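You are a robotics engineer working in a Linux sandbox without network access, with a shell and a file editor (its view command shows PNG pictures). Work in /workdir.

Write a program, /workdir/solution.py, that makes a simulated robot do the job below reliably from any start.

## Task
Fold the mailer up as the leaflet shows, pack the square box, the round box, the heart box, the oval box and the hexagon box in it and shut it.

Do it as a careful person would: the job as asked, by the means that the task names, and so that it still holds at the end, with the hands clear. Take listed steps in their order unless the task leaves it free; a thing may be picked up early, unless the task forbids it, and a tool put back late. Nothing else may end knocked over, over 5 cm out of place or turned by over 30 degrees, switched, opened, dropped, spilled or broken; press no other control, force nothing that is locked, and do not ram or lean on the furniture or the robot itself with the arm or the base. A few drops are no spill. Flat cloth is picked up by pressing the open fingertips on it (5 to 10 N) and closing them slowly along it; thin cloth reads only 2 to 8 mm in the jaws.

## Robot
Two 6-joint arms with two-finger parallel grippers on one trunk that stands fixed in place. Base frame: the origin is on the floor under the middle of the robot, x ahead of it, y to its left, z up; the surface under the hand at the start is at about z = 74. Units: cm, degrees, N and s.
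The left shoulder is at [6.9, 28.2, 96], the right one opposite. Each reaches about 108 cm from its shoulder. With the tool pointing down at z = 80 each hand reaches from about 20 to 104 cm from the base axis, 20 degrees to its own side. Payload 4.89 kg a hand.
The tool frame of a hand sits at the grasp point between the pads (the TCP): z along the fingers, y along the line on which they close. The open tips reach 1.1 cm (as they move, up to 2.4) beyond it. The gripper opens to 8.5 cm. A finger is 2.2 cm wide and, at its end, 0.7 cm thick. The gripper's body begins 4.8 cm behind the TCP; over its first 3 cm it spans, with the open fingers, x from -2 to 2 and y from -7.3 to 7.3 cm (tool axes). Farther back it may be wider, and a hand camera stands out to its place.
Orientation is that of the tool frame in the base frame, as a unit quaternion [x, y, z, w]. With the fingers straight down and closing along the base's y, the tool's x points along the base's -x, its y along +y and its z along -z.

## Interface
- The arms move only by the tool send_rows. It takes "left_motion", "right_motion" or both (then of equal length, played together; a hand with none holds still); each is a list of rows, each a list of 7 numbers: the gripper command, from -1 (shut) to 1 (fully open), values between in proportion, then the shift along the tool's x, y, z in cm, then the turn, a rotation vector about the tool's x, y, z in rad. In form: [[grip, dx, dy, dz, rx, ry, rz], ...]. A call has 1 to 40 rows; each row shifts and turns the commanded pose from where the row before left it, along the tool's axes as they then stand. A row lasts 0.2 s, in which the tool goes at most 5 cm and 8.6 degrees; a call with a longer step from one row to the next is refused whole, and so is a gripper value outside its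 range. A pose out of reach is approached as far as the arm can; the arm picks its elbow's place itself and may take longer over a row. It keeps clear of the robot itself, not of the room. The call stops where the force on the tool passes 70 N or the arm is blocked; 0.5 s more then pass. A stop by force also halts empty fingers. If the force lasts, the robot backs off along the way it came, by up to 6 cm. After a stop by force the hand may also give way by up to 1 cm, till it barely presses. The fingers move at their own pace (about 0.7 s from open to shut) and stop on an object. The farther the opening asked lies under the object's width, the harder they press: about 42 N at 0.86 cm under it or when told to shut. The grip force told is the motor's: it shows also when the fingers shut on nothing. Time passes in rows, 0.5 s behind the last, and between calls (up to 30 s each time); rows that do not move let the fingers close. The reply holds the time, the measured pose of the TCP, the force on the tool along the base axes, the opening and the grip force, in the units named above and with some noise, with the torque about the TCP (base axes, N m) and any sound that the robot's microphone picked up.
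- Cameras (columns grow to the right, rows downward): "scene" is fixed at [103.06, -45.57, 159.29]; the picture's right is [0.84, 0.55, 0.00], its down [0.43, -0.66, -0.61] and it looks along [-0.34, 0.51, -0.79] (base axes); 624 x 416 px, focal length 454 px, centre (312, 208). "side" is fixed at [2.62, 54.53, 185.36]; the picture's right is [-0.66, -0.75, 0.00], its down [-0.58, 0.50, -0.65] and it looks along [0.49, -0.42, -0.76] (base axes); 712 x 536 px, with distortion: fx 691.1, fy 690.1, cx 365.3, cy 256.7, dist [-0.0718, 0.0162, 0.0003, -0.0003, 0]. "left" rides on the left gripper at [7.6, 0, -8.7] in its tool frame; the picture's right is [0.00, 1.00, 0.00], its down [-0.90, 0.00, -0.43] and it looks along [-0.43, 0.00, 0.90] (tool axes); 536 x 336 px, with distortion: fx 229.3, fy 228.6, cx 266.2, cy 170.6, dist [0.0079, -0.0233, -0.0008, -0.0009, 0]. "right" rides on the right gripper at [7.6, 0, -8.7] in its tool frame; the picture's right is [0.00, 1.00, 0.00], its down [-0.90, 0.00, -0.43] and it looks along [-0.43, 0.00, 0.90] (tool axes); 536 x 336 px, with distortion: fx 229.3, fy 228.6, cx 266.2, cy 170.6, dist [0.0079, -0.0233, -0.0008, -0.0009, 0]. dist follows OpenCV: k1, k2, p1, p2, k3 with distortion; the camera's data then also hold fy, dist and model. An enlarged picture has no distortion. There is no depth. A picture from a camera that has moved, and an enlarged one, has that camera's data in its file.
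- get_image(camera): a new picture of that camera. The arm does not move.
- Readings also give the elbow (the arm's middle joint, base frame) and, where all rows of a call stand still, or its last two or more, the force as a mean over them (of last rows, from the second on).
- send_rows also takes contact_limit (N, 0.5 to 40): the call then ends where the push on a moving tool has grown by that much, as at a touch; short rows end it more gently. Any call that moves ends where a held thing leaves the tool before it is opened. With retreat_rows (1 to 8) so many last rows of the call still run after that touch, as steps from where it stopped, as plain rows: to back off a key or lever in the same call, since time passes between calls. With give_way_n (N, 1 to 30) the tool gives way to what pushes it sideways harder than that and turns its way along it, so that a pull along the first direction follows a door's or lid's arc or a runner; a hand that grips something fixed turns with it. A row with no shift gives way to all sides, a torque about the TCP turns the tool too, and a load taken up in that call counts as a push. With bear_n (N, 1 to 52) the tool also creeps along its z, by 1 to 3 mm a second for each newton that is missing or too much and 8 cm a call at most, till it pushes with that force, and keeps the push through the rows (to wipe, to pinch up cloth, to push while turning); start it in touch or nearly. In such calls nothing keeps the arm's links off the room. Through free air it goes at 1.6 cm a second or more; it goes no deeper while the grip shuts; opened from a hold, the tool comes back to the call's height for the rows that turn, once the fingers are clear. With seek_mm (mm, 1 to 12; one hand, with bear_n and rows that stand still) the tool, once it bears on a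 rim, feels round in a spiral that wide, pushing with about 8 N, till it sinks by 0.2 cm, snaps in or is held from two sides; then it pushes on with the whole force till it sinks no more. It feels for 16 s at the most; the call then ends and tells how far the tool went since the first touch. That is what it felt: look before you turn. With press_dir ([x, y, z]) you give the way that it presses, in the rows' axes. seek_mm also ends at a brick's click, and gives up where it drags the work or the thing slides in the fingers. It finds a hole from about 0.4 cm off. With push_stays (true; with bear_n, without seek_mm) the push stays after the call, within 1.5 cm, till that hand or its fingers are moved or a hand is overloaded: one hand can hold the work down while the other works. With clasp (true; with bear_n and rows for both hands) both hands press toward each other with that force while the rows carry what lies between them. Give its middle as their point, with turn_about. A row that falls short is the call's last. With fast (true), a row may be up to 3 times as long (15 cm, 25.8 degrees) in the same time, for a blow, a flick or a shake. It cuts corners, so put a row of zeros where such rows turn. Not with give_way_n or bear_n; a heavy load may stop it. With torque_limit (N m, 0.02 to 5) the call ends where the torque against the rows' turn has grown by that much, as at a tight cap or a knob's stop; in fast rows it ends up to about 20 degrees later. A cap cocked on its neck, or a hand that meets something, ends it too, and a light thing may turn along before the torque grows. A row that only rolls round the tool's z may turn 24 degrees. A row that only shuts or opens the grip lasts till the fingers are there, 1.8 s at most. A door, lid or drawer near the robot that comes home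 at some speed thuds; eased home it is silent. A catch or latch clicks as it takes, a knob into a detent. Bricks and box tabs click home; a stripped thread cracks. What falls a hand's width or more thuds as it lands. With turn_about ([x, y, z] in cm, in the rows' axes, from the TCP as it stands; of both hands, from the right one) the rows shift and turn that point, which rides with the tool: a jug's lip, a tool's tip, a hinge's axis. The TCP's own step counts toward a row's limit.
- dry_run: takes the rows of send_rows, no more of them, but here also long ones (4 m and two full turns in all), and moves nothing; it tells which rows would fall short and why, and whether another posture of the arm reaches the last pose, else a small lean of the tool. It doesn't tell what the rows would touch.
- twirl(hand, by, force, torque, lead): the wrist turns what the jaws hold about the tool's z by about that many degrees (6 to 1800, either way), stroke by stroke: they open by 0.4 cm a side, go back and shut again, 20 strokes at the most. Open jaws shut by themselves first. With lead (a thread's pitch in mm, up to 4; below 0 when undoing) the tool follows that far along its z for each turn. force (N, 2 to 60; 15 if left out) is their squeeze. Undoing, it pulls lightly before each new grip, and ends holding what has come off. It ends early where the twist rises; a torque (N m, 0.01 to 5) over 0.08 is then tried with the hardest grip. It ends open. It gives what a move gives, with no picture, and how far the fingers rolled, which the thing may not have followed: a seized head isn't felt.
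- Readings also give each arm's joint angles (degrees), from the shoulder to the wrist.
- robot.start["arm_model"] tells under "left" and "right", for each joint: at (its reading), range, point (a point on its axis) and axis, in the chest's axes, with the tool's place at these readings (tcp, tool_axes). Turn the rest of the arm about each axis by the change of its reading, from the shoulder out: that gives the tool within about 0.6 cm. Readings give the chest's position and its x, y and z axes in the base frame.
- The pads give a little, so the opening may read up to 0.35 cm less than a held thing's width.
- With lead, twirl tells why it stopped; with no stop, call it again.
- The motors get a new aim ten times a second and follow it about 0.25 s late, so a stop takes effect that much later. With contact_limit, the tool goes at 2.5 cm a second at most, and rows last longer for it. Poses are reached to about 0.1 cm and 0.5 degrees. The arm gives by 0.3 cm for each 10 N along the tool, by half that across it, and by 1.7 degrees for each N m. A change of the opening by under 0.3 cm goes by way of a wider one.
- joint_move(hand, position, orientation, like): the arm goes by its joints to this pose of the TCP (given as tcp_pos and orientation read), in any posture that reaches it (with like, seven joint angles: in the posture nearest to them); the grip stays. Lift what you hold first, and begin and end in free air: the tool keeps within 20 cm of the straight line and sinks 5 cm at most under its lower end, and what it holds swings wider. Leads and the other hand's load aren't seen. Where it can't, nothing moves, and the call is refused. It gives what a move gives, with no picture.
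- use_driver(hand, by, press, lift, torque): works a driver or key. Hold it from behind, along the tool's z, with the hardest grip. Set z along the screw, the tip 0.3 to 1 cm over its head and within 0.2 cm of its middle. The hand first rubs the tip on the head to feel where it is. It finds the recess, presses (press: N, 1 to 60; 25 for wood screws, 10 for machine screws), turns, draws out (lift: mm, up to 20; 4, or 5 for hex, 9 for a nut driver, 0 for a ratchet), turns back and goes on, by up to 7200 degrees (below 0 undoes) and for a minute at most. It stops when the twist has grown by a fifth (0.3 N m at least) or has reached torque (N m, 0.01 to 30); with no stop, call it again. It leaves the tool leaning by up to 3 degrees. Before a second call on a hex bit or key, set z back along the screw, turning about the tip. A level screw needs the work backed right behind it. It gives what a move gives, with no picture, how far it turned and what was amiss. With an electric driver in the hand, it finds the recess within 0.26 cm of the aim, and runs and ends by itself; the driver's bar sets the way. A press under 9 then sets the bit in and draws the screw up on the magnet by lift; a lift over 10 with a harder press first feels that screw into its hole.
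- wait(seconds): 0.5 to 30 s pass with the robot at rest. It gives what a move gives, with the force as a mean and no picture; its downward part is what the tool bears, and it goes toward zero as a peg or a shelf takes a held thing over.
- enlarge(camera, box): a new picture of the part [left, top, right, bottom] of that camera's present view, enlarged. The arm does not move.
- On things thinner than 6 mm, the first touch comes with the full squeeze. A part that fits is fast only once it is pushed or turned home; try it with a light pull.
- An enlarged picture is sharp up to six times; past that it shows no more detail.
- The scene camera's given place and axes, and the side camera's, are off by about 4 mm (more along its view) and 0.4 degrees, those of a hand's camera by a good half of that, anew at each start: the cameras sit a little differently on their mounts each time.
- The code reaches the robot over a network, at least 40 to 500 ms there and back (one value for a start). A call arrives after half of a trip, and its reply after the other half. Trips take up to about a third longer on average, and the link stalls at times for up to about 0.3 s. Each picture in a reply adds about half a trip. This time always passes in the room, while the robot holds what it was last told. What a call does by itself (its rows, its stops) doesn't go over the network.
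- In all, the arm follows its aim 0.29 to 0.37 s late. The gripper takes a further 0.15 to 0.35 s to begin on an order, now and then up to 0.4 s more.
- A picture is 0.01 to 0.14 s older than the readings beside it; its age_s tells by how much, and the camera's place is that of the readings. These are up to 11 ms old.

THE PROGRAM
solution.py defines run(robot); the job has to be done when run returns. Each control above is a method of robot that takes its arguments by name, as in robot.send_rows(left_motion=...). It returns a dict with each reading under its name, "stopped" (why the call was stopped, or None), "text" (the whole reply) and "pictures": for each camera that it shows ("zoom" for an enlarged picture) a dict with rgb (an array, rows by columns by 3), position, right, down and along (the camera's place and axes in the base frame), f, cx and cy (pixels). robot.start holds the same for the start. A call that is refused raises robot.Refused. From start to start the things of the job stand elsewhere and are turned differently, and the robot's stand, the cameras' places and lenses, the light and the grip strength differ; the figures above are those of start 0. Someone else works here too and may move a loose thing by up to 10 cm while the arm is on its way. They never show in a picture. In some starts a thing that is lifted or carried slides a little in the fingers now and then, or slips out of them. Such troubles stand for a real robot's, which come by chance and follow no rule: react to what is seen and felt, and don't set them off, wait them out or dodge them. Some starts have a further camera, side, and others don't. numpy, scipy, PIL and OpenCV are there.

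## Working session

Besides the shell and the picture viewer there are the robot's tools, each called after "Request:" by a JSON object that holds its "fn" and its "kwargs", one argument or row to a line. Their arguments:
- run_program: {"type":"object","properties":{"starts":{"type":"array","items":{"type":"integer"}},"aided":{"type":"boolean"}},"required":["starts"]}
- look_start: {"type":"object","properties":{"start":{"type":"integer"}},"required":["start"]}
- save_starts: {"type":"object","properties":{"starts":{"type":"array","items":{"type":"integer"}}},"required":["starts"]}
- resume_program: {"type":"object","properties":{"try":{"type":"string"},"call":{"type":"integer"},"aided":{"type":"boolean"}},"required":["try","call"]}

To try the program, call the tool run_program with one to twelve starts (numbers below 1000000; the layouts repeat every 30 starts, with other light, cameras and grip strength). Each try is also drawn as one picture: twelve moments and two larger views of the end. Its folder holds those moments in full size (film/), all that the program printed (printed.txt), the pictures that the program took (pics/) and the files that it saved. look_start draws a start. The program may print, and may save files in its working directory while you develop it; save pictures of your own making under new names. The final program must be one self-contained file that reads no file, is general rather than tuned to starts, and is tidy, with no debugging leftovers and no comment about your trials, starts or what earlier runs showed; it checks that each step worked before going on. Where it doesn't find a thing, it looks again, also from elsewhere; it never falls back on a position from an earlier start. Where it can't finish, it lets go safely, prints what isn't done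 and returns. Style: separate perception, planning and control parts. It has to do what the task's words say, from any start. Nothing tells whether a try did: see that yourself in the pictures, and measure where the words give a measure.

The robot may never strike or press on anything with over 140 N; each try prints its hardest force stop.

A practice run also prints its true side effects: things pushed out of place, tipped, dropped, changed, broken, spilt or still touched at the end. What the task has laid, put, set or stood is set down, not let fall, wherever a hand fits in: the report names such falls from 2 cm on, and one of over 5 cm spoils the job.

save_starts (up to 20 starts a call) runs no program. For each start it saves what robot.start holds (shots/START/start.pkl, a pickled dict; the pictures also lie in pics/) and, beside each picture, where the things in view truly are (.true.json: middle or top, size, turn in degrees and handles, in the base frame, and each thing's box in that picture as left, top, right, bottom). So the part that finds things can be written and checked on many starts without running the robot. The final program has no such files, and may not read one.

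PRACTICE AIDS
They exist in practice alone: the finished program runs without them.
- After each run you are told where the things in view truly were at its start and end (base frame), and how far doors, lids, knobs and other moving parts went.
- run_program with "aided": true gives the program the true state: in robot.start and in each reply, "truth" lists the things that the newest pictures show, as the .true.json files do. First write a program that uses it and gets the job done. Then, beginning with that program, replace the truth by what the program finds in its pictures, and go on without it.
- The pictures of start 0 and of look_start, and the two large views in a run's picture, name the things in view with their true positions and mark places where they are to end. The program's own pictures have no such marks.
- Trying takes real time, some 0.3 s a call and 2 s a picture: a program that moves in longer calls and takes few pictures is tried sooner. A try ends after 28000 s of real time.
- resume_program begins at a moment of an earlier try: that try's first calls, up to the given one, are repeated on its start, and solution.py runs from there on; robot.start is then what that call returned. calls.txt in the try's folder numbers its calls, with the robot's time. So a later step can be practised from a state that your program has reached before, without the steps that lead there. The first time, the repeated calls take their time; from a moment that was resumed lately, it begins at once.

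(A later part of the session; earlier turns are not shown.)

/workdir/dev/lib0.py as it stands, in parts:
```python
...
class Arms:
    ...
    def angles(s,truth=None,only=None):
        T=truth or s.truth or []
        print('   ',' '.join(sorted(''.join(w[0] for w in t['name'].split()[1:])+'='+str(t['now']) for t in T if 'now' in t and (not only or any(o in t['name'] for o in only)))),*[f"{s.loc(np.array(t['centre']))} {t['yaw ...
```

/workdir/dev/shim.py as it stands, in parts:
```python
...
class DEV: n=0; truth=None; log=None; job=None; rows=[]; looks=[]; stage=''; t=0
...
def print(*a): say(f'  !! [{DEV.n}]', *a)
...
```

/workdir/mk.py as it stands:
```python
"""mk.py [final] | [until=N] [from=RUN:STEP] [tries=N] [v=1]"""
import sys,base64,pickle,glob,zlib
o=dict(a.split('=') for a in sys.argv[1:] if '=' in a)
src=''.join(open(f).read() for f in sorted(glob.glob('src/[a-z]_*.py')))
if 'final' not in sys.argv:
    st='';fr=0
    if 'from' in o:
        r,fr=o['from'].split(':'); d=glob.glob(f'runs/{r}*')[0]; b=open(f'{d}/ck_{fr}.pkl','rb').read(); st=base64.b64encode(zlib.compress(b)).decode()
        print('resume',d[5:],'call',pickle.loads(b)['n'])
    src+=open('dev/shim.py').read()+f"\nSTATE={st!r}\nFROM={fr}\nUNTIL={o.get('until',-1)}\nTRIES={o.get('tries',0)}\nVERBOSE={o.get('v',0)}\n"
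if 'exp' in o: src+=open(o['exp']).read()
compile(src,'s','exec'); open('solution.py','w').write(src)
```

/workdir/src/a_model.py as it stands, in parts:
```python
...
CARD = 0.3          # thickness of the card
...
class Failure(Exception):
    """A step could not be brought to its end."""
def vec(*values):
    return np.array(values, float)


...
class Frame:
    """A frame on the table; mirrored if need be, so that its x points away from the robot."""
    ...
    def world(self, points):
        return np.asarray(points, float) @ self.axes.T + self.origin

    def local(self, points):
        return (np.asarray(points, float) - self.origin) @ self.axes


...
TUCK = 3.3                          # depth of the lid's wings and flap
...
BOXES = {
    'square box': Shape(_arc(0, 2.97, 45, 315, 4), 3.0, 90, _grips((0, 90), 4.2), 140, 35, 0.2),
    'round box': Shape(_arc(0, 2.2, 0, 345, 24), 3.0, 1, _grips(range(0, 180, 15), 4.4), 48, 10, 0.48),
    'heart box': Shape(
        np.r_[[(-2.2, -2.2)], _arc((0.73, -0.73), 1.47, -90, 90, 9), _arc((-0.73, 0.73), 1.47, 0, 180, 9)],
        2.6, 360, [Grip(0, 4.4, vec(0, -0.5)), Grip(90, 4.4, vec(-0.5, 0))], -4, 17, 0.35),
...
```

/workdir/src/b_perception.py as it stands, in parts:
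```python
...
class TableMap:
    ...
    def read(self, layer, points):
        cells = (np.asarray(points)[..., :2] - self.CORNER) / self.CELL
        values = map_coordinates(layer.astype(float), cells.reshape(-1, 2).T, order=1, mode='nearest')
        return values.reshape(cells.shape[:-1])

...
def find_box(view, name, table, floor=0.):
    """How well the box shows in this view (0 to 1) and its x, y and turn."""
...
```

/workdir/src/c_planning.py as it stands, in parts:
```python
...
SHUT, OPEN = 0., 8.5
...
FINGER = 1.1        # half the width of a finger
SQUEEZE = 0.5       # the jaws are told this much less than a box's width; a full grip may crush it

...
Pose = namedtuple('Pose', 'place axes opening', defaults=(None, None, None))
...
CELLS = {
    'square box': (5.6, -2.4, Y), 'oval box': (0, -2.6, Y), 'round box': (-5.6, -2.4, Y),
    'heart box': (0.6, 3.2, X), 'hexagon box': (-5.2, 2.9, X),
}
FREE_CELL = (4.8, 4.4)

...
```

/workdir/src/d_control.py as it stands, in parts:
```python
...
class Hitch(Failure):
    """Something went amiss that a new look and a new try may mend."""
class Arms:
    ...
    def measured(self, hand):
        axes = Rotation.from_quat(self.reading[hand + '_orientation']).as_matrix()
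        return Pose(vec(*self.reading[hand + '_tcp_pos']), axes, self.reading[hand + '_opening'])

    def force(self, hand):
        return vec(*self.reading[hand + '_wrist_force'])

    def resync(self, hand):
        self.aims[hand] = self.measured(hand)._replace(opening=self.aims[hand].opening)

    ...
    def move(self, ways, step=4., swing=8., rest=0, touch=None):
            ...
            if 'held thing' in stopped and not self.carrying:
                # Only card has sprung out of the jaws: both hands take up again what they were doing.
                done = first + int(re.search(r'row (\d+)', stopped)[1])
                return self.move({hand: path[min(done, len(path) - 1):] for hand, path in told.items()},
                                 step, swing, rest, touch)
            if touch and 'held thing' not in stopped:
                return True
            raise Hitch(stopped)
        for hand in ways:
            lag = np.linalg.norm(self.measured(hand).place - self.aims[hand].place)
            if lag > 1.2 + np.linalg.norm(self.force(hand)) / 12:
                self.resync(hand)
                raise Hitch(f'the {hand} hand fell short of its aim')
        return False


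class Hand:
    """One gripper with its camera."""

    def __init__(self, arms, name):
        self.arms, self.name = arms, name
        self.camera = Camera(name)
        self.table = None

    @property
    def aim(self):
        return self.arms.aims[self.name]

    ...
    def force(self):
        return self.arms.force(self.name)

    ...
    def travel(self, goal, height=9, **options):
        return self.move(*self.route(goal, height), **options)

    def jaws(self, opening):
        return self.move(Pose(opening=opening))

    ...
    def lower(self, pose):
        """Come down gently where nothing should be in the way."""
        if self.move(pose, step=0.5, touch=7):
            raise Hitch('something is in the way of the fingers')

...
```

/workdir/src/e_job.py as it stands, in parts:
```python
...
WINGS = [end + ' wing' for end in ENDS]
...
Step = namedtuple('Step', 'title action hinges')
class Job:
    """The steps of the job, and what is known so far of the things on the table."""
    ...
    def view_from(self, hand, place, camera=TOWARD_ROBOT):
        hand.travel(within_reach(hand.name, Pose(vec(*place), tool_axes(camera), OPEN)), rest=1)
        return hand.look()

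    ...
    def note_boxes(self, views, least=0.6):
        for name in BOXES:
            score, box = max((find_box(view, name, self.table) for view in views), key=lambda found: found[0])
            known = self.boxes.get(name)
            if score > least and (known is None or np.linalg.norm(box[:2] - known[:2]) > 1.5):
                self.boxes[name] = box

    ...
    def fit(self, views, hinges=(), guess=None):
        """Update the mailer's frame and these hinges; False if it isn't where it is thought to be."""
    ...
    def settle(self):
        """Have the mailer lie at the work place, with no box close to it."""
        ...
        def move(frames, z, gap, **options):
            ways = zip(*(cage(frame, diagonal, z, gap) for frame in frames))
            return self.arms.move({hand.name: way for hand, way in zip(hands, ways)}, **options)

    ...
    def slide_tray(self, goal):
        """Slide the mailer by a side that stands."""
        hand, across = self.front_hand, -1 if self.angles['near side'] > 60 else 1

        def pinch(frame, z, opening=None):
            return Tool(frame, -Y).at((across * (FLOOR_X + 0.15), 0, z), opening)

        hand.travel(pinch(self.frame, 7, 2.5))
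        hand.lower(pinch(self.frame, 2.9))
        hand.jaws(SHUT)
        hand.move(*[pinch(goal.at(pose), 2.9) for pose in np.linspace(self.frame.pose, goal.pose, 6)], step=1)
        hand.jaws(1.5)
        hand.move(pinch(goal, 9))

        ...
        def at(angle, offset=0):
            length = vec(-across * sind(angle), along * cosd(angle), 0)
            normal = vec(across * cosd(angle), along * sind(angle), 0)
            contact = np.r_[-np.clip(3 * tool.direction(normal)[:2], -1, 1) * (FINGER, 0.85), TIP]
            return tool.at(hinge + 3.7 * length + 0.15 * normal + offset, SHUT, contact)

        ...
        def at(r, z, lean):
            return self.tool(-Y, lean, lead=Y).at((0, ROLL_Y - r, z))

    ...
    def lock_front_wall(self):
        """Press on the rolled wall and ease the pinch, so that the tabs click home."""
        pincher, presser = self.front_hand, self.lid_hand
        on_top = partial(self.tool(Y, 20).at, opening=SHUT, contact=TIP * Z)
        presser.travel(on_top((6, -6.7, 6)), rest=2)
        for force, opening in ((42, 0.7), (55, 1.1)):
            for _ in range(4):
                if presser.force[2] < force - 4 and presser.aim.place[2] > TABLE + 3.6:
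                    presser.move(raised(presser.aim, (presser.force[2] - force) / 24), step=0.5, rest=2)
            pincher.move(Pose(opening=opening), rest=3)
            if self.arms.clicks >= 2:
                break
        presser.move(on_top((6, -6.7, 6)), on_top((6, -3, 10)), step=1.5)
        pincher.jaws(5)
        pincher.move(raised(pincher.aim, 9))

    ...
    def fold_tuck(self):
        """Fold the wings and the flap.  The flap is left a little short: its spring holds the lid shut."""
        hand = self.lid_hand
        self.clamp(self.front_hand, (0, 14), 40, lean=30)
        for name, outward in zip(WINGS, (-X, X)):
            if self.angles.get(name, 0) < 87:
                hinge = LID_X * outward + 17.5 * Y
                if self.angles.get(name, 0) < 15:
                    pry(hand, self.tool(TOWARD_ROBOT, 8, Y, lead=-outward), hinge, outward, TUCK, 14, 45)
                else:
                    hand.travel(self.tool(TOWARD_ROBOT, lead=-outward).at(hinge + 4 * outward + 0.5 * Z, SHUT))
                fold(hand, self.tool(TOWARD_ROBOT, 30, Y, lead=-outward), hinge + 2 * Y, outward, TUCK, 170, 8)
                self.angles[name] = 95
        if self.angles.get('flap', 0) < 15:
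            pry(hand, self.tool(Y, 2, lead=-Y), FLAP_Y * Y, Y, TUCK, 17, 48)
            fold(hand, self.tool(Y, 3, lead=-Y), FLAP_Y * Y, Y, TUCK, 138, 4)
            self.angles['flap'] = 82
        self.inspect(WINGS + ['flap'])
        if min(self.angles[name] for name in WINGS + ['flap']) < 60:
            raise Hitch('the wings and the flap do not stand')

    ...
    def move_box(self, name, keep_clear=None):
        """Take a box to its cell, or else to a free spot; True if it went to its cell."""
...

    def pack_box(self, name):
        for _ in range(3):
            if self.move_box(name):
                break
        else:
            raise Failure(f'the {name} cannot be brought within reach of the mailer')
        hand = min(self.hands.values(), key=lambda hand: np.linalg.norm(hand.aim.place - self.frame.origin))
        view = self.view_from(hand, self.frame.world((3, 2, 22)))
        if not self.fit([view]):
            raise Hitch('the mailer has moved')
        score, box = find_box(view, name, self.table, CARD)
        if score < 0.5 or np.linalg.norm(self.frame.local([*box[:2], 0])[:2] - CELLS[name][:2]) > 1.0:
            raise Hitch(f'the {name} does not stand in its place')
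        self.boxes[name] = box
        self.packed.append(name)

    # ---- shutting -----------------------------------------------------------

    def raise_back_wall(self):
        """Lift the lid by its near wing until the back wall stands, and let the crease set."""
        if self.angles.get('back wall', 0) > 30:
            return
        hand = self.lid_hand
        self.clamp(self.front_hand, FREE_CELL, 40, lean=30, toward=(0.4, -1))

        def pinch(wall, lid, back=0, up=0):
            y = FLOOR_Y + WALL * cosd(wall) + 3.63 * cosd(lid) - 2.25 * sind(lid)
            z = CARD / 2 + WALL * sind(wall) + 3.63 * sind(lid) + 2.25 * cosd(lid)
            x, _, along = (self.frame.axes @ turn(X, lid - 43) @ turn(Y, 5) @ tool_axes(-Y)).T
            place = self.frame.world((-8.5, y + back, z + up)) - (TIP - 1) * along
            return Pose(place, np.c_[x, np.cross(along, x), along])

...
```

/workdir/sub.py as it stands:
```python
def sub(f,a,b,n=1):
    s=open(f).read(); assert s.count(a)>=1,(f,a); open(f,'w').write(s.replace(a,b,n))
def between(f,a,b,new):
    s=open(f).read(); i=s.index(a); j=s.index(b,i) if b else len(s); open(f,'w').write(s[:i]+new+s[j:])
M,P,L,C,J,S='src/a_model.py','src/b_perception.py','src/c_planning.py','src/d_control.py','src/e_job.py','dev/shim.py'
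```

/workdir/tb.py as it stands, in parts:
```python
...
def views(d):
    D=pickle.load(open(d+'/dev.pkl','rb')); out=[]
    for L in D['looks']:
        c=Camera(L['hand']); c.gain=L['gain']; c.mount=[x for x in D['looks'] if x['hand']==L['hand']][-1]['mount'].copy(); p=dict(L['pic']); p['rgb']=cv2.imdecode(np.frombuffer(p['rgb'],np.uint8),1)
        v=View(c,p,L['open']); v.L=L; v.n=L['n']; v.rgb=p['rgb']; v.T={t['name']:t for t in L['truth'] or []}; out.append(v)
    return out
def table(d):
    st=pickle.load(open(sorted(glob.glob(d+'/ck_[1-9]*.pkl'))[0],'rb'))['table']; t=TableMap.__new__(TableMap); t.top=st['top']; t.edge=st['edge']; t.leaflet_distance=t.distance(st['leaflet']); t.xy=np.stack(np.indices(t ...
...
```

```bash
cd /workdir; grep -B7 -A3 '!!' runs/054_start4/log.txt | cut -c1-170; tail -9 runs/054_start4/log.txt | cut -c1-250; for s in 2 9; do echo == $s; sed -n '/==== 3/,/==== 4/p' runs/054_start$s/log.txt | tail -24 | cut -c1-140; done; grep -h "BOX.*heart" runs/054_start{2,9,10}/log.txt | awk '$5>0.8' | cut -c1-100 | head -20
```

```text
[285] 791 r15 p=[ 2.93  2.16 21.94] e=[-0.07  0.16 -0.06] F=[ 0.3 -0.2 -0.6] o=8.5/0
   FIT [286] q=0.99 [69.13 -9.2   0.72] d=[-0.4   0.01 -0.04] {} | bw=0 fw=89 iw=86 lbe=81 ls=90 rbe=77 rfe=90 rs=90 wt=93 dM=[-0.03 -0.1 ] 0.3
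   BOX 286 hexagon box 0.93 [63.73 -6.37 31.46] [-0.07 -0.07] 1 0
==== 10 raise the back wall (call 286)
[287] 797 l14 p=[-0.11 24.42 21.59] e=[-0.11 -0.08  0.2 ] F=[-0.49  0.71  0.6 ] o=8.54/0
[288] 802 r18 p=[4.92 4.19 8.53] e=[ 0.03  0.01 -0.09] F=[ 0.2 -0.1 -1.3] o=0.0/31
[289] 805 r10 p=[4.99 4.22 4.3 ] e=[0.1  0.05 0.38] F=[ 2.09 -0.53  0.8 ] o=0.0/31 stopped in row 10 (right hand): the force on the tool changed by as much as was asked; 
  !! [289] raise the back wall: something is in the way of the fingers
[290] 806 l3 p=[-0.11 24.46 21.6 ] e=[0. 0. 0.] F=[-0.29  0.7  -0.9 ] o=8.54/0
[291] 809 r8 p=[ 4.93  4.22 12.99] e=[-0.06 -0.01 -0.01] F=[ 0.09 -0.5  -0.8 ] o=0.0/30
[292] 812 l9 p=[ 0.02 21.   21.4 ] e=[ 0.02 -0.    0.01] F=[ 0.3 -0.2  0.3] o=8.54/0
[341] 976 l9 p=[ 0.53 20.85 21.24] e=[ 0.53 -0.15 -0.15] F=[-0.3  0.   0.2] o=8.53/0
[341] 976 r9 p=[ 0.04 -5.39 21.4 ] e=[ 0.04 -0.39  0.01] F=[ 0.31  0.6  -0.4 ] o=8.52/0
   FIT [342, 343] q=0.68 [69.15 -9.36  0.06] d=[ 0.04  0.05 -0.52] {} | fw=89 iw=92 l=92 lf=87 lfe=90 llw=94 rfe=90 rlw=102 wt=87 dM=[ 0.05 -0.04] -0.1
   FIT [342, 343] q=0.69 [69.16 -9.39  0.  ] d=[ 0.01 -0.04 -0.06] {'back wall': 86, 'lid': 92} | fw=89 iw=92 l=92 lf=87 lfe=90 llw=94 rfe=90 rlw=102 wt=87 dM=[ 0.04 -0.01] -0.0
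11 shut the lid: call 343 t=976 fw=89 iw=92 l=92 lf=87 lfe=90 llw=94 rfe=90 rlw=102 wt=87 dM=[ 0.04 -0.01] -0.0
[344] 985 l15 p=[-5.81 51.28 26.43] e=[ 1.35 -0.11  0.43] F=[ 0.5  0.6 -0.5] o=8.53/0
[344] 985 r15 p=[ -6.83 -32.71  25.8 ] e=[ 0.33 -0.1  -0.2 ] F=[ 0.4 -0.6 -0.3] o=8.52/0
FAILED in shut the lid call 344 Hitch('the left hand fell short of its aim')
cpu 71 t 985.3
== 2
[166] 411 r37 p=[-5.39 -5.87  4.88] e=[ 0.11 -0.22  0.27] F=[-0.31  1.1   7.2 ] o=3.56/3
[167] 413 r1 p=[-5.36 -6.09  4.98] e=[ 0.14 -0.09  0.37] F=[-0.81  0.79  3.9 ] o=3.93/1 stopped in row 1 (right hand): the held thing left t
[168] 414 l1 p=[0.02 3.56 2.85] e=[ 0.29 -0.05  1.3 ] F=[-2.31  0.67 26.2 ] o=0.02/29
[168] 414 r1 p=[-5.52 -5.92  4.57] e=[-0.02  0.08 -0.04] F=[1.36 3.22 2.1 ] o=3.49/2
[169] 415 r1 p=[-5.52 -6.06  4.61] e=[-0.02 -0.06 -0.  ] F=[ 1.43 -2.28  1.4 ] o=2.64/4
[170] 416 r7 p=[-5.68 -6.12  4.11] e=[ 0.44 -0.02  0.61] F=[-0.59 -0.91 -0.9 ] o=2.58/3 stopped in row 4 (right hand): the held thing left t
[171] 418 l6 p=[0.02 3.59 2.85] e=[ 0.29 -0.02  1.3 ] F=[-2.39 -1.03 27.4 ] o=0.02/29
[171] 418 r6 p=[-6.06 -6.09  3.84] e=[0.06 0.01 0.34] F=[ 1.31 -0.98  4.  ] o=2.54/2
[172] 419 r1 p=[-6.06 -6.46  3.72] e=[0.06 0.09 0.28] F=[ 1.44  4.22 -1.  ] o=2.53/3
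[173] 420 r1 p=[-6.14 -6.81  3.72] e=[-0.01 -0.26  0.28] F=[ 0.59 -6.49  2.1 ] o=0.91/39
[174] 422 r7 p=[-6.14 -6.82  3.72] e=[-0.01  0.05  0.18] F=[ 1.91 -0.97 -4.4 ] o=0.91/39
[175] 425 l10 p=[ 6.13 -5.97  7.96] e=[ 0.13 -0.08 -0.29] F=[-0.3  0.3  0.4] o=0.02/29
[176] 427 l6 p=[ 6.06 -5.97  6.96] e=[ 0.06 -0.08  0.45] F=[-2.48 -1.43 12.3 ] o=0.02/29
[177] 429 l5 p=[ 6.06 -5.97  6.92] e=[ 0.06 -0.08  1.64] F=[-5.61  0.42 31.3 ] o=0.02/29
[178] 430 l3 p=[ 6.08 -5.99  6.91] e=[ 0.08 -0.1   2.08] F=[-10.04   2.96  40.8 ] o=0.02/29
[179] 432 r4 p=[-6.1  -6.88  3.67] e=[ 0.03 -0.01  0.13] F=[-0.4   0.09 -0.2 ] o=0.97/11 heard: click, click
[180] 434 l7 p=[ 6.13 -2.22 12.04] e=[ 0.13 -0.04 -0.21] F=[-0.11  0.6  -0.8 ] o=0.02/29
[181] 436 r1 p=[-6.1  -6.88  3.68] e=[ 0.03 -0.01  0.14] F=[ 0.1 -0.3 -0.3] o=4.95/0
[182] 438 r3 p=[-6.08 -6.76 12.72] e=[0.05 0.11 0.18] F=[-0.   0.2 -0.4] o=4.95/0
[183] 441 l15 p=[ 0.13 20.99 21.07] e=[ 0.13 -0.01 -0.32] F=[ 0.51 -0.59 -0.2 ] o=8.51/0
[183] 441 r15 p=[-0.08 -4.81 21.52] e=[-0.08  0.19  0.13] F=[ 0.  -0.1 -0.6] o=8.5/0
   FIT [184, 185] q=0.45 [68.62 -8.44 -0.64] d=[0.25 0.04 0.13] {} | fw=89 iw=98 l=0 lf=0 lfe=90 ls=89 rfe=90 rs=89 wt=81 dM=[-0.02 -0.16] -
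   FIT [184, 185] q=0.87 [68.62 -8.48 -0.64] d=[ 0.01 -0.04  0.01] {'front wall': 87} | fw=89 iw=98 l=0 lf=0 lfe=90 ls=89 rfe=90 rs=89 wt=81
==== 4 fold the wings and the flap (call 185)
== 9
[136] 358 r14 p=[ -5.51 -16.7   11.52] e=[-0.01 -0.26 -0.32] F=[-0.2  0.4 -0.4] o=3.39/0
[137] 359 r2 p=[ -5.54 -14.64   6.64] e=[-0.04 -0.2  -0.4 ] F=[ 0.9  0.1 -0.4] o=3.39/0
[138] 367 r37 p=[-5.44 -5.86  4.66] e=[ 0.06 -0.21  0.05] F=[1.1 3.8 8.9] o=3.59/3
[139] 368 r1 p=[-5.41 -6.13  4.72] e=[ 0.09 -0.13  0.11] F=[1.41 4.3  9.4 ] o=3.59/4
[140] 370 r1 p=[-5.47 -6.2   4.45] e=[ 0.03 -0.2  -0.16] F=[-0.3  1.2  4. ] o=2.53/1
[141] 372 r7 p=[-6.04 -6.16  3.56] e=[ 0.08 -0.06  0.06] F=[0.61 5.4  8.4 ] o=2.58/3
[142] 373 r1 p=[-6.06 -6.38  3.52] e=[0.07 0.17 0.08] F=[ 0.81 10.4   9.3 ] o=2.65/6
[143] 374 r1 p=[-6.01 -6.63  3.64] e=[ 0.12 -0.08  0.2 ] F=[-1.5  2.9 12.4] o=1.69/42
[144] 376 r7 p=[-6.03 -6.92  3.65] e=[ 0.1  -0.05  0.11] F=[2.01 5.3  9.1 ] o=0.91/43
[145] 379 l10 p=[ 6.08 -5.71  7.78] e=[ 0.08  0.17 -0.47] F=[ 0.9 -0.   0.9] o=0.01/34
[146] 381 l6 p=[ 6.04 -5.71  6.7 ] e=[0.04 0.17 0.17] F=[-1.9  1.4  7.3] o=0.01/33
[147] 383 l5 p=[ 6.04 -5.69  6.61] e=[0.04 0.19 1.52] F=[-7.3   1.11 29.8 ] o=0.01/33
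[148] 385 l4 p=[ 6.05 -5.69  6.57] e=[0.05 0.19 1.99] F=[-10.     3.01  38.9 ] o=0.01/32
[149] 387 r4 p=[-5.97 -7.05  3.57] e=[ 0.16 -0.17  0.03] F=[-0.9 -2.3 -0.3] o=0.96/8 heard: click, click
[150] 389 l7 p=[ 6.08 -2.01 12.01] e=[ 0.08  0.17 -0.24] F=[ 0.1  0.1 -0.2] o=0.01/35
[151] 392 r1 p=[-6.   -7.04  3.58] e=[ 0.13 -0.16  0.04] F=[-0.4 -0.1  0.4] o=5.09/0
[152] 393 r3 p=[-6.14 -7.19 12.31] e=[-0.01 -0.32 -0.23] F=[ 0.1 -0.8 -0.2] o=5.09/0
[153] 397 l15 p=[-0.18 21.11 21.32] e=[-0.18  0.11 -0.07] F=[ 0.1 -0.   0. ] o=8.51/0
[153] 397 r15 p=[-0.08 -5.21 20.98] e=[-0.08 -0.21 -0.41] F=[-0.  -0.1 -0.5] o=8.52/0
   FIT [154, 155] q=0.46 [69.24 -8.68 -0.03] d=[ 0.32 -0.26 -0.1 ] {} | fw=89 iw=86 l=0 lf=0 lfe=90 ls=90 rfe=90 rs=90 wt=93 dM=[-0.14 -0.02
   FIT [154, 155] q=0.92 [69.24 -8.72 -0.01] d=[ 0.01 -0.04  0.02] {'front wall': 88} | fw=89 iw=86 l=0 lf=0 lfe=90 ls=90 rfe=90 rs=90 wt=93
   BOX 155 oval box 0.97 [92.78 21.5  73.23] [-0.02 -0.1 ] 2 0
   BOX 154 hexagon box 0.87 [ 91.92 -23.29  10.45] [0.02 0.01] 59 0
==== 4 fold the wings and the flap (call 155)
   BOX 5 heart box 0.94 [ 67.37 -26.39 162.2 ] [-0.93 -0.09] 44 0
   BOX 8 heart box 0.91 [ 67.51 -26.66 162.92] [-0.79 -0.36] 45 0
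   BOX 10 heart box 0.81 [ 67.51 -26.48 164.5 ] [-0.79 -0.18] 47 0
   BOX 26 heart box 0.96 [ 67.57 -26.7  162.7 ] [-0.73 -0.4 ] 45 0
   BOX 68 heart box 0.93 [ 80.48 -31.9  156.3 ] [-0.82 -0.2 ] 44 0
   BOX 103 heart box 0.91 [ 80.46 -31.87 155.75] [-0.84 -0.17] 44 0
   BOX 137 heart box 0.92 [ 80.5  -31.86 154.6 ] [-0.8  -0.16] 43 0
   BOX 263 heart box 0.96 [ 80.57 -32.   157.11] [-0.73 -0.3 ] 45 0
   BOX 275 heart box 0.88 [ 69.29  -5.25 268.07] [ 0.59 -0.55] 46 0
   BOX 314 heart box 0.92 [ 69.73  -5.59 266.77] [ 0.63 -1.09] 44 0
   BOX 328 heart box 0.93 [ 69.63  -4.96 272.04] [ 0.73 -0.36] 48 0
   BOX 329 heart box 0.94 [ 69.51  -5.55 270.03] [ 0.61 -0.95] 46 0
   BOX 5 heart box 0.85 [ 81.29 -29.24 264.13] [ 0.69 -1.04] 45 0
   BOX 8 heart box 0.89 [ 81.28 -29.06 262.28] [ 0.68 -0.86] 43 0
   BOX 10 heart box 0.88 [ 81.3  -29.28 262.29] [ 0.7  -1.08] 43 0
   BOX 43 heart box 0.95 [ 81.18 -28.95 262.71] [ 0.58 -0.75] 44 0
   BOX 75 heart box 0.95 [ 81.17 -28.93 262.65] [ 0.57 -0.73] 44 0
   BOX 107 heart box 0.95 [ 81.16 -28.94 262.85] [ 0.56 -0.74] 44 0
   BOX 234 heart box 0.97 [ 81.15 -28.94 263.46] [ 0.55 -0.74] 44 0
   BOX 246 heart box 0.87 [ 69.88  -6.25 361.83] [0.68 0.65] 46 0
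```

```bash
cd /workdir; grep -H "   BOX" runs/05[1-4]_*/log.txt | awk '$NF>3' | cut -c1-120 | head; for f in $(grep -l '!!.*held thing' runs/05[0-4]_*/log.txt); do echo $f; grep -B3 '!!.*held thing' $f | grep -v '!!' | cut -c1-100; n=$(grep '!!.*held thing' $f | sed 's/.*pack the //;s/ box.*//' | head -1);  sed -n '/!!.*held thing/,$p' $f | grep "BOX.*$n" | head -2; done; cat > tmp2.py <<'E'
from tb import *
exec(open('src/c_planning.py').read())
for d in sys.argv[1:]:
    tm=table(d); v=[v for v in views(d) if v.L['stage'].startswith('pack')][-1]; fr=Frame(*v.L['frame'][0],v.L['frame'][1]); out=[]
    for b in BOXES:
        s,p=find_box(v,b,tm,CARD); out.append(f"{b[:3]} {s:.2f} {fr.local([*p[:2],0])[:2]-CELLS[b][:2]}")
    print(d[5:],*out)
E
python3 tmp2.py runs/054_*
```

```text
runs/052_start13/log.txt
[251] 607 r1 p=[14.6  34.09  2.96] e=[-0.15 -0.07  0.07] F=[-0.11  0.7   3.2 ] o=4.28
[252] 609 r4 p=[14.78 34.16  8.66] e=[ 0.02 -0.    0.07] F=[ 1.1  -0.19  0.1 ] o=4.28
[253] 611 r17 p=[ 8.94 21.64  8.78] e=[ 8.34 18.94  0.19] F=[-0.31  0.6  -0.1 ] o=0.01 stopped in ro
--
[286] 678 l1 p=[ 25.96 -18.75   3.12] e=[-0.02 -0.13  0.  ] F=[-0.8   0.19 -0.2 ] o=3.54
[287] 680 l4 p=[ 25.9  -18.63   8.66] e=[-0.08 -0.01 -0.16] F=[-0.3  0.3 -0.2] o=3.54
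[288] 682 l15 p=[ 15.49 -12.12   9.01] e=[15.93 -9.52  0.19] F=[-0.81  1.29  0.7 ] o=0.0 stopped in 
   BOX 259 heart box 0.94 [ 87.94 -21.27 184.55] [-0.66 -0.57] 46 0
   BOX 262 heart box 0.96 [ 87.96 -21.28 185.12] [-0.64 -0.58] 46 0
runs/053_start1/log.txt
[227] 547 l1 p=[-2.71 39.01  3.23] e=[-0.05  0.04 -0.06] F=[ 0.   0.4 -0.3] o=4.3/16
[228] 548 l4 p=[-2.74 38.92  8.98] e=[-0.07 -0.05 -0.01] F=[ 0.3 -0.2  0. ] o=4.3/17
[229] 551 l17 p=[-3.43 24.69  9.04] e=[ 2.17 27.09  0.05] F=[ 0.2 -0.   0.7] o=3.98/0 stopped in row
   BOX 239 round box 0.92 [71.3  28.41  3.18] [0.2  0.01] 0 0
   BOX 251 round box 0.96 [ 68.27 -12.18   8.48] [-0.03 -0.18] 0 0
runs/054_start11/log.txt
[283] 689 l1 p=[-4.65 36.68  3.05] e=[-0.05 -0.06 -0.14] F=[-0.42  1.5   0.  ] o=3.56/14
[284] 690 l4 p=[-4.66 36.63  8.6 ] e=[-0.06 -0.11 -0.29] F=[ 0.99  0.51 -0.4 ] o=3.56/14
[285] 693 l17 p=[-2.65 20.15  9.05] e=[-2.65 22.75  0.16] F=[-1.6   0.18  0.  ] o=3.11/0 stopped in 
   BOX 292 oval box 0.80 [70.39 23.41 62.23] [ 0.09 -0.29] 166 0
   BOX 295 oval box 0.98 [70.36 23.84 75.76] [0.06 0.14] 180 0
runs/054_start6/log.txt
[318] 825 r8 p=[ 10.05 -21.98   3.25] e=[ 0.06  0.07 -0.05] F=[-0.71  0.04 -0.2 ] o=6.52/0
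[319] 826 r1 p=[ 10.05 -21.98   3.25] e=[ 0.06  0.07 -0.05] F=[ 0.49  0.14 -0.3 ] o=4.28/10
[320] 829 r4 p=[ 10.04 -22.09   8.92] e=[ 0.05 -0.04 -0.08] F=[-0.33  0.38 -0.2 ] o=3.88/0 stopped i
   BOX 330 hexagon box 0.92 [ 77.95 -31.84  -3.07] [0.05 0.06] 60 0
   BOX 342 hexagon box 0.91 [64.6  -6.26 30.54] [ 0.1  -0.06] 4 0
054_start10 squ 0.88 [-0.21 -0.64] rou 0.86 [ 0.09 -0.05] hea 0.85 [0.44 0.14] ova 0.94 [ 0.04 -0.01] hex 0.86 [ 0.01 -0.05]
054_start11 squ 0.87 [-0.04  0.02] rou 0.92 [-0.33 -0.05] hea 0.90 [0.37 0.09] ova 0.94 [-0.42 -0.17] hex 0.91 [ 0.06 -0.12]
054_start2 squ 0.88 [0.26 0.01] rou 0.94 [ 0.28 -0.07] hea 0.88 [0.5  0.32] ova 0.94 [0.18 0.03] hex 0.90 [0.16 0.16]
054_start4 squ 0.62 [-0.49 -0.15] rou 0.92 [-0.42  0.11] hea 0.87 [ 0.39 -0.06] ova 0.95 [-0.41 -0.04] hex 0.93 [-0.55  0.02]
054_start6 squ 0.90 [ 0.15 -0.43] rou 0.92 [ 0.16 -0.04] hea 0.86 [0.49 0.24] ova 0.95 [ 0.03 -0.06] hex 0.91 [ 0.19 -0.31]
054_start7 squ 0.92 [-0.05 -0.07] rou 0.90 [0.34 0.13] hea 0.89 [0.39 0.17] ova 0.96 [0.17 0.1 ] hex 0.90 [-0.08  0.02]
054_start8 squ 0.89 [-0.12 -0.21] rou 0.91 [-0.57 -0.  ] hea 0.87 [0.48 0.31] ova 0.95 [-0.32 -0.02] hex 0.91 [-0.24  0.14]
054_start9 squ 0.90 [-0.17 -0.21] rou 0.95 [-0.57 -0.16] hea 0.88 [ 0.57 -0.01] ova 0.95 [-0.36 -0.1 ] hex 0.91 [-0.21 -0.14]
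```

```bash
cd /workdir; cat > tmp1.py <<'E'
from sub import *
sub(L,"FREE_CELL = (4.8, 4.4)","FREE_CELL = (5.3, 3.8)")
sub(L,"'square box': (5.6, -2.4, Y), 'oval box': (0, -2.6, Y)","'square box': (5.35, -2.4, Y), 'oval box': (-0.1, -2.7, Y)")
sub(L,"'heart box': (0.6, 3.2, X)","'heart box': (0.6, 3.0, X)")
sub(L,"SQUEEZE = 0.5 ","SQUEEZE = 0.6 ")
between(C,"        for hand in ways:\n            lag","\n\nclass Hand",'''        late = self._late(ways)
        if late:
            self.reading = self.robot.wait(seconds=0.8)
            late = self._late(late)
        for hand in late:
            self.resync(hand)
        if late:
            raise Hitch(f'the {late[0]} hand fell short of its aim')
        return False

    def _late(self, hands):
        """Those hands that are farther from their aims than the force on them explains."""
        return [hand for hand in hands if np.linalg.norm(self.measured(hand).place - self.aims[hand].place)
                > 1.2 + np.linalg.norm(self.force(hand)) / 12]
''')
sub(J,'''            pincher.move(Pose(opening=opening), rest=3)
            if self.arms.clicks >= 2:
                break
''','''            pincher.move(Pose(opening=opening), rest=10)
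''')
sub(J,'''        hand.travel(pinch(self.frame, 7, 2.5))
        hand.lower(pinch(self.frame, 2.9))
        hand.jaws(SHUT)
        hand.move(*[pinch(goal.at(pose), 2.9) for pose in np.linspace(self.frame.pose, goal.pose, 6)], step=1)
''','''        hand.travel(pinch(self.frame, 6, 1.9))
        hand.lower(pinch(self.frame, 3.1))
        hand.jaws(SHUT)
        hand.move(*[pinch(goal.at(pose), 3.1) for pose in np.linspace(self.frame.pose, goal.pose, 6)],
                  step=0.6, swing=2)
''')
sub(J,"for name, outward in zip(WINGS, (-X, X)):","for name, outward, angle in zip(WINGS, (-X, X), (170, 164)):")
sub(J,"outward, TUCK, 170, 8)","outward, TUCK, angle, 8)")
sub(J,"            if self.angles.get(name, 0) < 87:","            if self.angles.get(name, 0) < 85:")
between(J,"    def pack_box","    # ---- shutting",'''    def stands_in_cell(self, view, name):
        score, box = find_box(view, name, self.table, CARD)
        if score > 0.5:
            self.boxes[name] = box
        return score > 0.5 and np.linalg.norm(self.frame.local([*box[:2], 0])[:2] - CELLS[name][:2]) < 1

    def pack(self, names):
        """Bring those of the boxes to their cells that are not there yet, and see that all stand well."""
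        for name in names:
            if name not in self.packed and not any(self.move_box(name) for _ in range(3)):
                raise Failure(f'the {name} cannot be brought within reach of the mailer')
        hand = min(self.hands.values(), key=lambda hand: np.linalg.norm(hand.aim.place - self.frame.origin))
        view = self.view_from(hand, self.frame.world((3, 2, 22)))
        if not self.fit([view]):
            raise Hitch('the mailer has moved')
        self.packed = [name for name in names if self.stands_in_cell(view, name)]
        for name in names:
            if name not in self.packed:
                raise Hitch(f'the {name} does not stand in its place')

''')
sub(J,'''        for name in BOXES:
            yield Step(f'pack the {name}', partial(self.pack_box, name), [])''','''        for count, name in enumerate(BOXES, 1):
            yield Step(f'pack the {name}', partial(self.pack, list(BOXES)[:count]), [])''')
E
python3 tmp1.py; cat > dev/x4.py <<'E'
EXP=1
# forced tray slides and forced drops
_wp=work_place; DEV.off=vec(0,0,0)
def work_place(t,f): g=_wp(t,f); return g.at(g.pose+DEV.off)
_pe=Job.persist
def pe(s,step,**k):
    DEV.off={'fold the ears in':vec(1.5,3,5),'fold the wings and the flap':vec(2,-3,-6),'pack the hexagon box':vec(3,4,9),'shut the lid':vec(3,-4,-9)}.get(step.title,vec(0,0,0))
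    if DEV.off.any(): s.settle(); DEV.off=vec(0,0,0)
    return _pe(s,step,**k)
Job.persist=pe
E
python3 mk.py exp=dev/x4.py
```

```text
(no output)
```

Request:
{"fn": "run_program", "kwargs": {
  "starts": [12,14,15,16],
  "aided": true
}}

```text
start 12: the program ran to its end; ended at 1007 s after 383 calls; force stops 0; side effects: none; picture: runs/055_start12/film.png
truly, at the start (base frame, cm): mailer middle [79.9, -0.8, 74.1], turned -5.0 degrees; square box middle [73.9, -23.2, 75.5], turned 16.0 degrees; mailer inside top [80.0, -0.6, 74.3], turned -5.0 degrees; round box middle [60.8, 17.6, 75.5], turned 57.0 degrees; heart box middle [92.0, -37.8, 75.3], turned 23.0 degrees; oval box middle [87.8, 32.4, 75.4], turned -103.0 degrees; hexagon box middle [67.4, -30.7, 75.5], turned 11.0 degrees; mailer left back ear middle [69.6, 9.4, 74.1], turned to 0.0 degrees (shut 90.0, open 0.0); mailer left lid wing middle [71.4, 18.3, 74.1], turned to 0.0 degrees (shut 90.0, open 0.0); mailer left side middle [68.8, 0.3, 74.1], turned to 0.0 degrees (shut 90.0, open 0.0); mailer left front ear middle [67.9, -9.1, 74.1], turned to -0.0 degrees (shut 90.0, open 0.0); mailer lid middle [81.6, 17.1, 74.1], turned to 0.0 degrees (shut 90.0, open 0.0); mailer back wall middle [80.8, 8.4, 74.1], turned to -0.0 degrees (shut 90.0, open 0.0); mailer inner wall middle [78.7, -14.7, 74.1], turned to 0.0 degrees (shut 90.0, open 0.0); mailer wall top middle [78.9, -12.3, 74.1], turned to -0.0 degrees (shut 90.0, open 0.0); mailer lid flap middle [82.3, 25.3, 74.1], turned to 0.0 degrees (shut 90.0, open 0.0)
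truly, at the end (base frame, cm): mailer middle [68.0, -8.7, 74.1], turned 0.0 degrees; square box middle [73.2, -11.1, 75.8], turned 0.0 degrees; mailer inside top [68.0, -8.6, 74.3], turned 0.0 degrees; round box middle [62.3, -11.0, 75.8], turned 71.0 degrees; heart box middle [69.4, -4.9, 75.6], turned 138.0 degrees; oval box middle [67.9, -11.5, 75.7], turned -178.0 degrees; hexagon box middle [67.0, -35.1, 75.5], turned 6.0 degrees; mailer left side middle [58.8, -8.7, 76.2], turned to 89.6 degrees (shut 90.0, open 0.0); mailer left front ear middle [61.4, -15.6, 76.2], turned to 89.5 degrees (shut 90.0, open 0.0); mailer wall top middle [68.0, -15.6, 78.2], turned to 92.9 degrees (shut 90.0, open 0.0); mailer left back ear middle [61.1, -1.5, 76.2], turned to 80.0 degrees (shut 90.0, open 0.0); mailer inner wall middle [68.0, -15.2, 76.2], turned to 86.1 degrees (shut 90.0, open 0.0); mailer front wall middle [68.0, -15.9, 76.2], turned to 89.3 degrees (shut 90.0, open 0.0); mailer back wall middle [68.0, 0.5, 74.1], turned to 0.0 degrees (shut 90.0, open 0.0); mailer right front ear middle [74.5, -15.6, 76.2], turned to 89.5 degrees (shut 90.0, open 0.0); mailer right back ear middle [74.8, -1.4, 76.2], turned to 77.8 degrees (shut 90.0, open 0.0)
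truly, parts that move: mailer left back ear turns from 90 (shut) to 0 (open) degrees: 0 at the start, -26.3 to 139.1 on the way, 80 at the end; mailer left lid wing turns from 90 (shut) to 0 (open) degrees: 0 at the start, -2.5 to 160.4 on the way, 95.8 at the end; mailer left side turns from 90 (shut) to 0 (open) degrees: 0 at the start, -1.7 to 145.4 on the way, 89.6 at the end; mailer left front ear turns from 90 (shut) to 0 (open) degrees: -0 at the start, -26.3 to 139.2 on the way, 89.5 at the end; mailer lid turns from 90 (shut) to 0 (open) degrees: 0 at the start, -0.2 to 0.3 on the way, -0 at the end; mailer back wall turns from 90 (shut) to 0 (open) degrees: -0 at the start, -0.3 to 0.3 on the way, 0 at the end; mailer inner wall turns from 90 (shut) to 0 (open) degrees: 0 at the start, -0.2 to 123.2 on the way, 86.1 at the end; mailer wall top turns from 90 (shut) to 0 (open) degrees: -0 at the start, -0 to 95.3 on the way, 92.9 at the end
  !! [359] pack the oval box: stopped in row 4 (left hand): the held thing left the tool; the commanded pose is now the measured one
  [382] right hand out of reach, approached as far as the arm can: row 13 (row 13: the arm would meet the other arm; short by 2.6 cm and 6.0 degrees)
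FAILED in pack the hexagon box call 383 Hitch('the right hand fell short of its aim')
cpu 59 t 1006.4

start 14: the program ran to its end; ended at 1022 s after 385 calls; force stops 0; side effects: none; picture: runs/055_start14/film.png
truly, at the start (base frame, cm): mailer middle [76.0, -5.9, 74.1], turned 19.0 degrees; square box middle [79.9, -27.2, 75.5], turned 158.0 degrees; mailer inside top [76.0, -5.8, 74.3], turned 19.0 degrees; round box middle [70.4, 27.3, 75.5], turned 149.0 degrees; heart box middle [70.6, -30.1, 75.3], turned 144.0 degrees; oval box middle [87.2, 16.8, 75.4], turned 125.0 degrees; hexagon box middle [91.2, -33.0, 75.5], turned 38.0 degrees; mailer left lid wing middle [60.5, 8.1, 74.1], turned to 0.0 degrees (shut 90.0, open 0.0); mailer lid flap middle [67.7, 18.9, 74.1], turned to 0.0 degrees (shut 90.0, open 0.0); mailer lid middle [70.3, 11.1, 74.1], turned to 0.0 degrees (shut 90.0, open 0.0); mailer left back ear middle [62.5, -0.8, 74.1], turned to 0.0 degrees (shut 90.0, open 0.0); mailer back wall middle [73.1, 2.8, 74.1], turned to -0.0 degrees (shut 90.0, open 0.0); mailer right lid wing middle [80.0, 14.6, 74.1], turned to 0.0 degrees (shut 90.0, open 0.0); mailer left front ear middle [68.4, -18.4, 74.1], turned to -0.0 degrees (shut 90.0, open 0.0); mailer left side middle [65.4, -9.5, 74.1], turned to 0.0 degrees (shut 90.0, open 0.0); mailer right back ear middle [83.7, 6.3, 74.1], turned to 0.0 degrees (shut 90.0, open 0.0)
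truly, at the end (base frame, cm): mailer middle [68.2, -8.9, 74.2], turned 0.0 degrees; square box middle [73.4, -11.2, 75.8], turned 180.0 degrees; mailer inside top [68.2, -8.7, 74.3], turned 0.0 degrees; round box middle [62.5, -11.2, 75.8], turned 149.0 degrees; heart box middle [68.5, -4.8, 75.6], turned -138.0 degrees; oval box middle [68.1, -11.5, 75.7], turned -180.0 degrees; hexagon box middle [91.2, -33.0, 75.5], turned 38.0 degrees; mailer left side middle [59.0, -8.9, 76.2], turned to 89.9 degrees (shut 90.0, open 0.0); mailer left front ear middle [61.6, -15.7, 76.2], turned to 89.5 degrees (shut 90.0, open 0.0); mailer wall top middle [68.2, -15.7, 78.2], turned to 93.7 degrees (shut 90.0, open 0.0); mailer left back ear middle [61.3, -1.6, 76.2], turned to 77.8 degrees (shut 90.0, open 0.0); mailer inner wall middle [68.2, -15.4, 76.2], turned to 85.3 degrees (shut 90.0, open 0.0); mailer front wall middle [68.2, -16.1, 76.2], turned to 89.3 degrees (shut 90.0, open 0.0); mailer back wall middle [68.1, 0.3, 74.2], turned to -0.0 degrees (shut 90.0, open 0.0); mailer right front ear middle [74.7, -15.7, 76.2], turned to 89.5 degrees (shut 90.0, open 0.0); mailer right back ear middle [75.0, -1.7, 76.2], turned to 82.0 degrees (shut 90.0, open 0.0)
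truly, parts that move: mailer left lid wing turns from 90 (shut) to 0 (open) degrees: 0 at the start, -0.3 to 163.4 on the way, 97.7 at the end; mailer lid flap turns from 90 (shut) to 0 (open) degrees: 0 at the start, 0 to 135.5 on the way, 79.1 at the end; mailer lid turns from 90 (shut) to 0 (open) degrees: 0 at the start, -0.2 to 0.3 on the way, -0 at the end; mailer left back ear turns from 90 (shut) to 0 (open) degrees: 0 at the start, -46.7 to 136.1 on the way, 77.8 at the end; mailer back wall turns from 90 (shut) to 0 (open) degrees: -0 at the start, -0.3 to 0.3 on the way, -0 at the end; mailer right lid wing turns from 90 (shut) to 0 (open) degrees: 0 at the start, 0 to 154 on the way, 91.9 at the end; mailer left front ear turns from 90 (shut) to 0 (open) degrees: -0 at the start, -46.7 to 141 on the way, 89.5 at the end; mailer left side turns from 90 (shut) to 0 (open) degrees: 0 at the start, 0 to 150.9 on the way, 89.9 at the end
  [384] right hand out of reach, approached as far as the arm can: row 13 (row 13: the arm would meet the other arm; short by 2.2 cm and 6.0 degrees)
FAILED in pack the hexagon box call 385 Hitch('the right hand fell short of its aim')
cpu 57 t 1021.4

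start 15: the program ran to its end; ended at 826 s after 368 calls; force stops 0; side effects: none; picture: runs/055_start15/film.png
truly, at the start (base frame, cm): mailer middle [82.3, -9.2, 74.1], turned 2.0 degrees; square box middle [72.3, -39.2, 75.5], turned -118.0 degrees; mailer inside top [82.3, -9.0, 74.3], turned 2.0 degrees; round box middle [66.6, -3.6, 75.5], turned 173.0 degrees; heart box middle [79.3, -48.2, 75.3], turned 50.0 degrees; oval box middle [75.1, 24.3, 75.4], turned -58.0 degrees; hexagon box middle [89.9, -33.6, 75.5], turned -149.0 degrees; mailer left lid wing middle [71.4, 8.6, 74.1], turned to 0.0 degrees (shut 90.0, open 0.0); mailer left back ear middle [70.8, -0.5, 74.1], turned to 0.0 degrees (shut 90.0, open 0.0); mailer lid flap middle [81.3, 17.0, 74.1], turned to 0.0 degrees (shut 90.0, open 0.0); mailer lid middle [81.6, 8.7, 74.1], turned to 0.0 degrees (shut 90.0, open 0.0); mailer left side middle [71.1, -9.6, 74.1], turned to 0.0 degrees (shut 90.0, open 0.0); mailer back wall middle [81.9, 0.0, 74.1], turned to -0.0 degrees (shut 90.0, open 0.0); mailer left front ear middle [71.5, -19.0, 74.1], turned to -0.0 degrees (shut 90.0, open 0.0); mailer inner wall middle [82.8, -23.1, 74.1], turned to 0.0 degrees (shut 90.0, open 0.0); mailer right lid wing middle [91.8, 9.4, 74.1], turned to 0.0 degrees (shut 90.0, open 0.0)
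truly, at the end (base frame, cm): mailer middle [73.2, -8.7, 74.2], turned 0.0 degrees; square box middle [78.6, -10.9, 75.8], turned -90.0 degrees; mailer inside top [73.2, -8.5, 74.3], turned 0.0 degrees; round box middle [67.8, -11.1, 75.8], turned 143.0 degrees; heart box middle [74.5, -4.8, 75.6], turned 136.0 degrees; oval box middle [73.0, -11.3, 75.7], turned 0.0 degrees; hexagon box middle [89.9, -33.6, 75.5], turned -149.0 degrees; mailer left side middle [64.1, -8.7, 76.2], turned to 90.1 degrees (shut 90.0, open 0.0); mailer left front ear middle [66.7, -15.6, 76.2], turned to 89.5 degrees (shut 90.0, open 0.0); mailer wall top middle [73.3, -15.5, 78.2], turned to 93.5 degrees (shut 90.0, open 0.0); mailer left back ear middle [66.3, -1.5, 76.2], turned to 79.6 degrees (shut 90.0, open 0.0); mailer inner wall middle [73.3, -15.2, 76.2], turned to 85.5 degrees (shut 90.0, open 0.0); mailer front wall middle [73.3, -15.9, 76.2], turned to 89.3 degrees (shut 90.0, open 0.0); mailer back wall middle [73.2, 0.5, 74.2], turned to -0.0 degrees (shut 90.0, open 0.0); mailer right front ear middle [79.8, -15.5, 76.2], turned to 89.5 degrees (shut 90.0, open 0.0); mailer right back ear middle [80.1, -1.4, 76.2], turned to 79.3 degrees (shut 90.0, open 0.0)
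truly, parts that move: mailer left lid wing turns from 90 (shut) to 0 (open) degrees: 0 at the start, -1.5 to 164.6 on the way, 98.3 at the end; mailer left back ear turns from 90 (shut) to 0 (open) degrees: 0 at the start, -35.7 to 139.3 on the way, 79.6 at the end; mailer lid flap turns from 90 (shut) to 0 (open) degrees: 0 at the start, -0.1 to 133.8 on the way, 77.6 at the end; mailer lid turns from 90 (shut) to 0 (open) degrees: 0 at the start, -0.3 to 0.2 on the way, 0 at the end; mailer left side turns from 90 (shut) to 0 (open) degrees: 0 at the start, -2.7 to 148.2 on the way, 90.1 at the end; mailer back wall turns from 90 (shut) to 0 (open) degrees: -0 at the start, -0.2 to 0.3 on the way, -0 at the end; mailer left front ear turns from 90 (shut) to 0 (open) degrees: -0 at the start, -35.8 to 142.9 on the way, 89.5 at the end; mailer inner wall turns from 90 (shut) to 0 (open) degrees: 0 at the start, -0.2 to 108.9 on the way, 85.5 at the end
  !! [44] raise the sides: stopped in row 15 (right hand): the held thing left the tool; the commanded pose is now the measured one
  [367] right hand out of reach, approached as far as the arm can: row 13 (row 13: the arm would meet the other arm; short by 2.1 cm and 5.0 degrees)
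FAILED in pack the hexagon box call 368 Hitch('the right hand fell short of its aim')
cpu 56 t 825.9

start 16: the program ran to its end; ended at 772 s after 334 calls; force stops 0; side effects: none; picture: runs/055_start16/film.png
truly, at the start (base frame, cm): mailer middle [81.2, -5.4, 74.1], turned -10.0 degrees; square box middle [88.2, -37.4, 75.5], turned -96.0 degrees; mailer inside top [81.2, -5.3, 74.3], turned -10.0 degrees; round box middle [87.5, 28.0, 75.5], turned -117.0 degrees; heart box middle [72.4, -37.5, 75.3], turned 54.0 degrees; oval box middle [99.0, 23.8, 75.4], turned -123.0 degrees; hexagon box middle [83.5, -26.8, 75.5], turned 95.0 degrees; mailer left front ear middle [68.5, -12.8, 74.1], turned to -0.0 degrees (shut 90.0, open 0.0); mailer inner wall middle [78.8, -19.2, 74.1], turned to 0.0 degrees (shut 90.0, open 0.0); mailer wall top middle [79.2, -16.9, 74.1], turned to -0.0 degrees (shut 90.0, open 0.0); mailer front wall middle [79.6, -14.5, 74.1], turned to -0.0 degrees (shut 90.0, open 0.0); mailer left side middle [70.1, -3.5, 74.1], turned to 0.0 degrees (shut 90.0, open 0.0)
truly, at the end (base frame, cm): mailer middle [68.4, -8.8, 74.1], turned 0.0 degrees; square box middle [73.8, -11.0, 75.8], turned -90.0 degrees; mailer inside top [68.4, -8.7, 74.3], turned 0.0 degrees; round box middle [63.0, -11.2, 75.8], turned -117.0 degrees; heart box middle [69.8, -5.2, 75.6], turned 136.0 degrees; oval box middle [68.3, -11.5, 75.7], turned -180.0 degrees; hexagon box middle [80.4, -42.7, 75.5], turned 83.0 degrees; mailer left side middle [59.3, -8.9, 76.2], turned to 89.9 degrees (shut 90.0, open 0.0); mailer left front ear middle [61.9, -15.7, 76.2], turned to 89.5 degrees (shut 90.0, open 0.0); mailer wall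 top middle [68.5, -15.7, 78.2], turned to 93.3 degrees (shut 90.0, open 0.0); mailer left back ear middle [61.6, -1.7, 76.2], turned to 81.2 degrees (shut 90.0, open 0.0); mailer inner wall middle [68.5, -15.3, 76.2], turned to 85.7 degrees (shut 90.0, open 0.0); mailer front wall middle [68.5, -16.0, 76.2], turned to 89.3 degrees (shut 90.0, open 0.0); mailer back wall middle [68.4, 0.4, 74.1], turned to 0.0 degrees (shut 90.0, open 0.0); mailer right front ear middle [75.1, -15.6, 76.2], turned to 89.5 degrees (shut 90.0, open 0.0); mailer right back ear middle [75.3, -1.5, 76.2], turned to 78.5 degrees (shut 90.0, open 0.0)
truly, parts that move: mailer left front ear turns from 90 (shut) to 0 (open) degrees: -0 at the start, -48.8 to 144.5 on the way, 89.5 at the end; mailer inner wall turns from 90 (shut) to 0 (open) degrees: 0 at the start, -0.2 to 109.2 on the way, 85.7 at the end; mailer wall top turns from 90 (shut) to 0 (open) degrees: -0 at the start, -0 to 97.4 on the way, 93.3 at the end; mailer front wall turns from 90 (shut) to 0 (open) degrees: -0 at the start, -0.1 to 89.9 on the way, 89.3 at the end; mailer left side turns from 90 (shut) to 0 (open) degrees: 0 at the start, 0 to 151.5 on the way, 89.9 at the end; mailer left lid wing turns from 90 (shut) to 0 (open) degrees: 0 at the start, 0 to 160.7 on the way, 95.9 at the end; mailer lid flap turns from 90 (shut) to 0 (open) degrees: 0 at the start, 0 to 135.3 on the way, 78.5 at the end; mailer left back ear turns from 90 (shut) to 0 (open) degrees: 0 at the start, -48.7 to 142 on the way, 81.2 at the end
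  [333] right hand out of reach, approached as far as the arm can: row 13 (row 13: the arm would meet the other arm; short by 2.7 cm and 7.0 degrees)
FAILED in pack the hexagon box call 334 Hitch('the right hand fell short of its aim')
cpu 48 t 771.7
```

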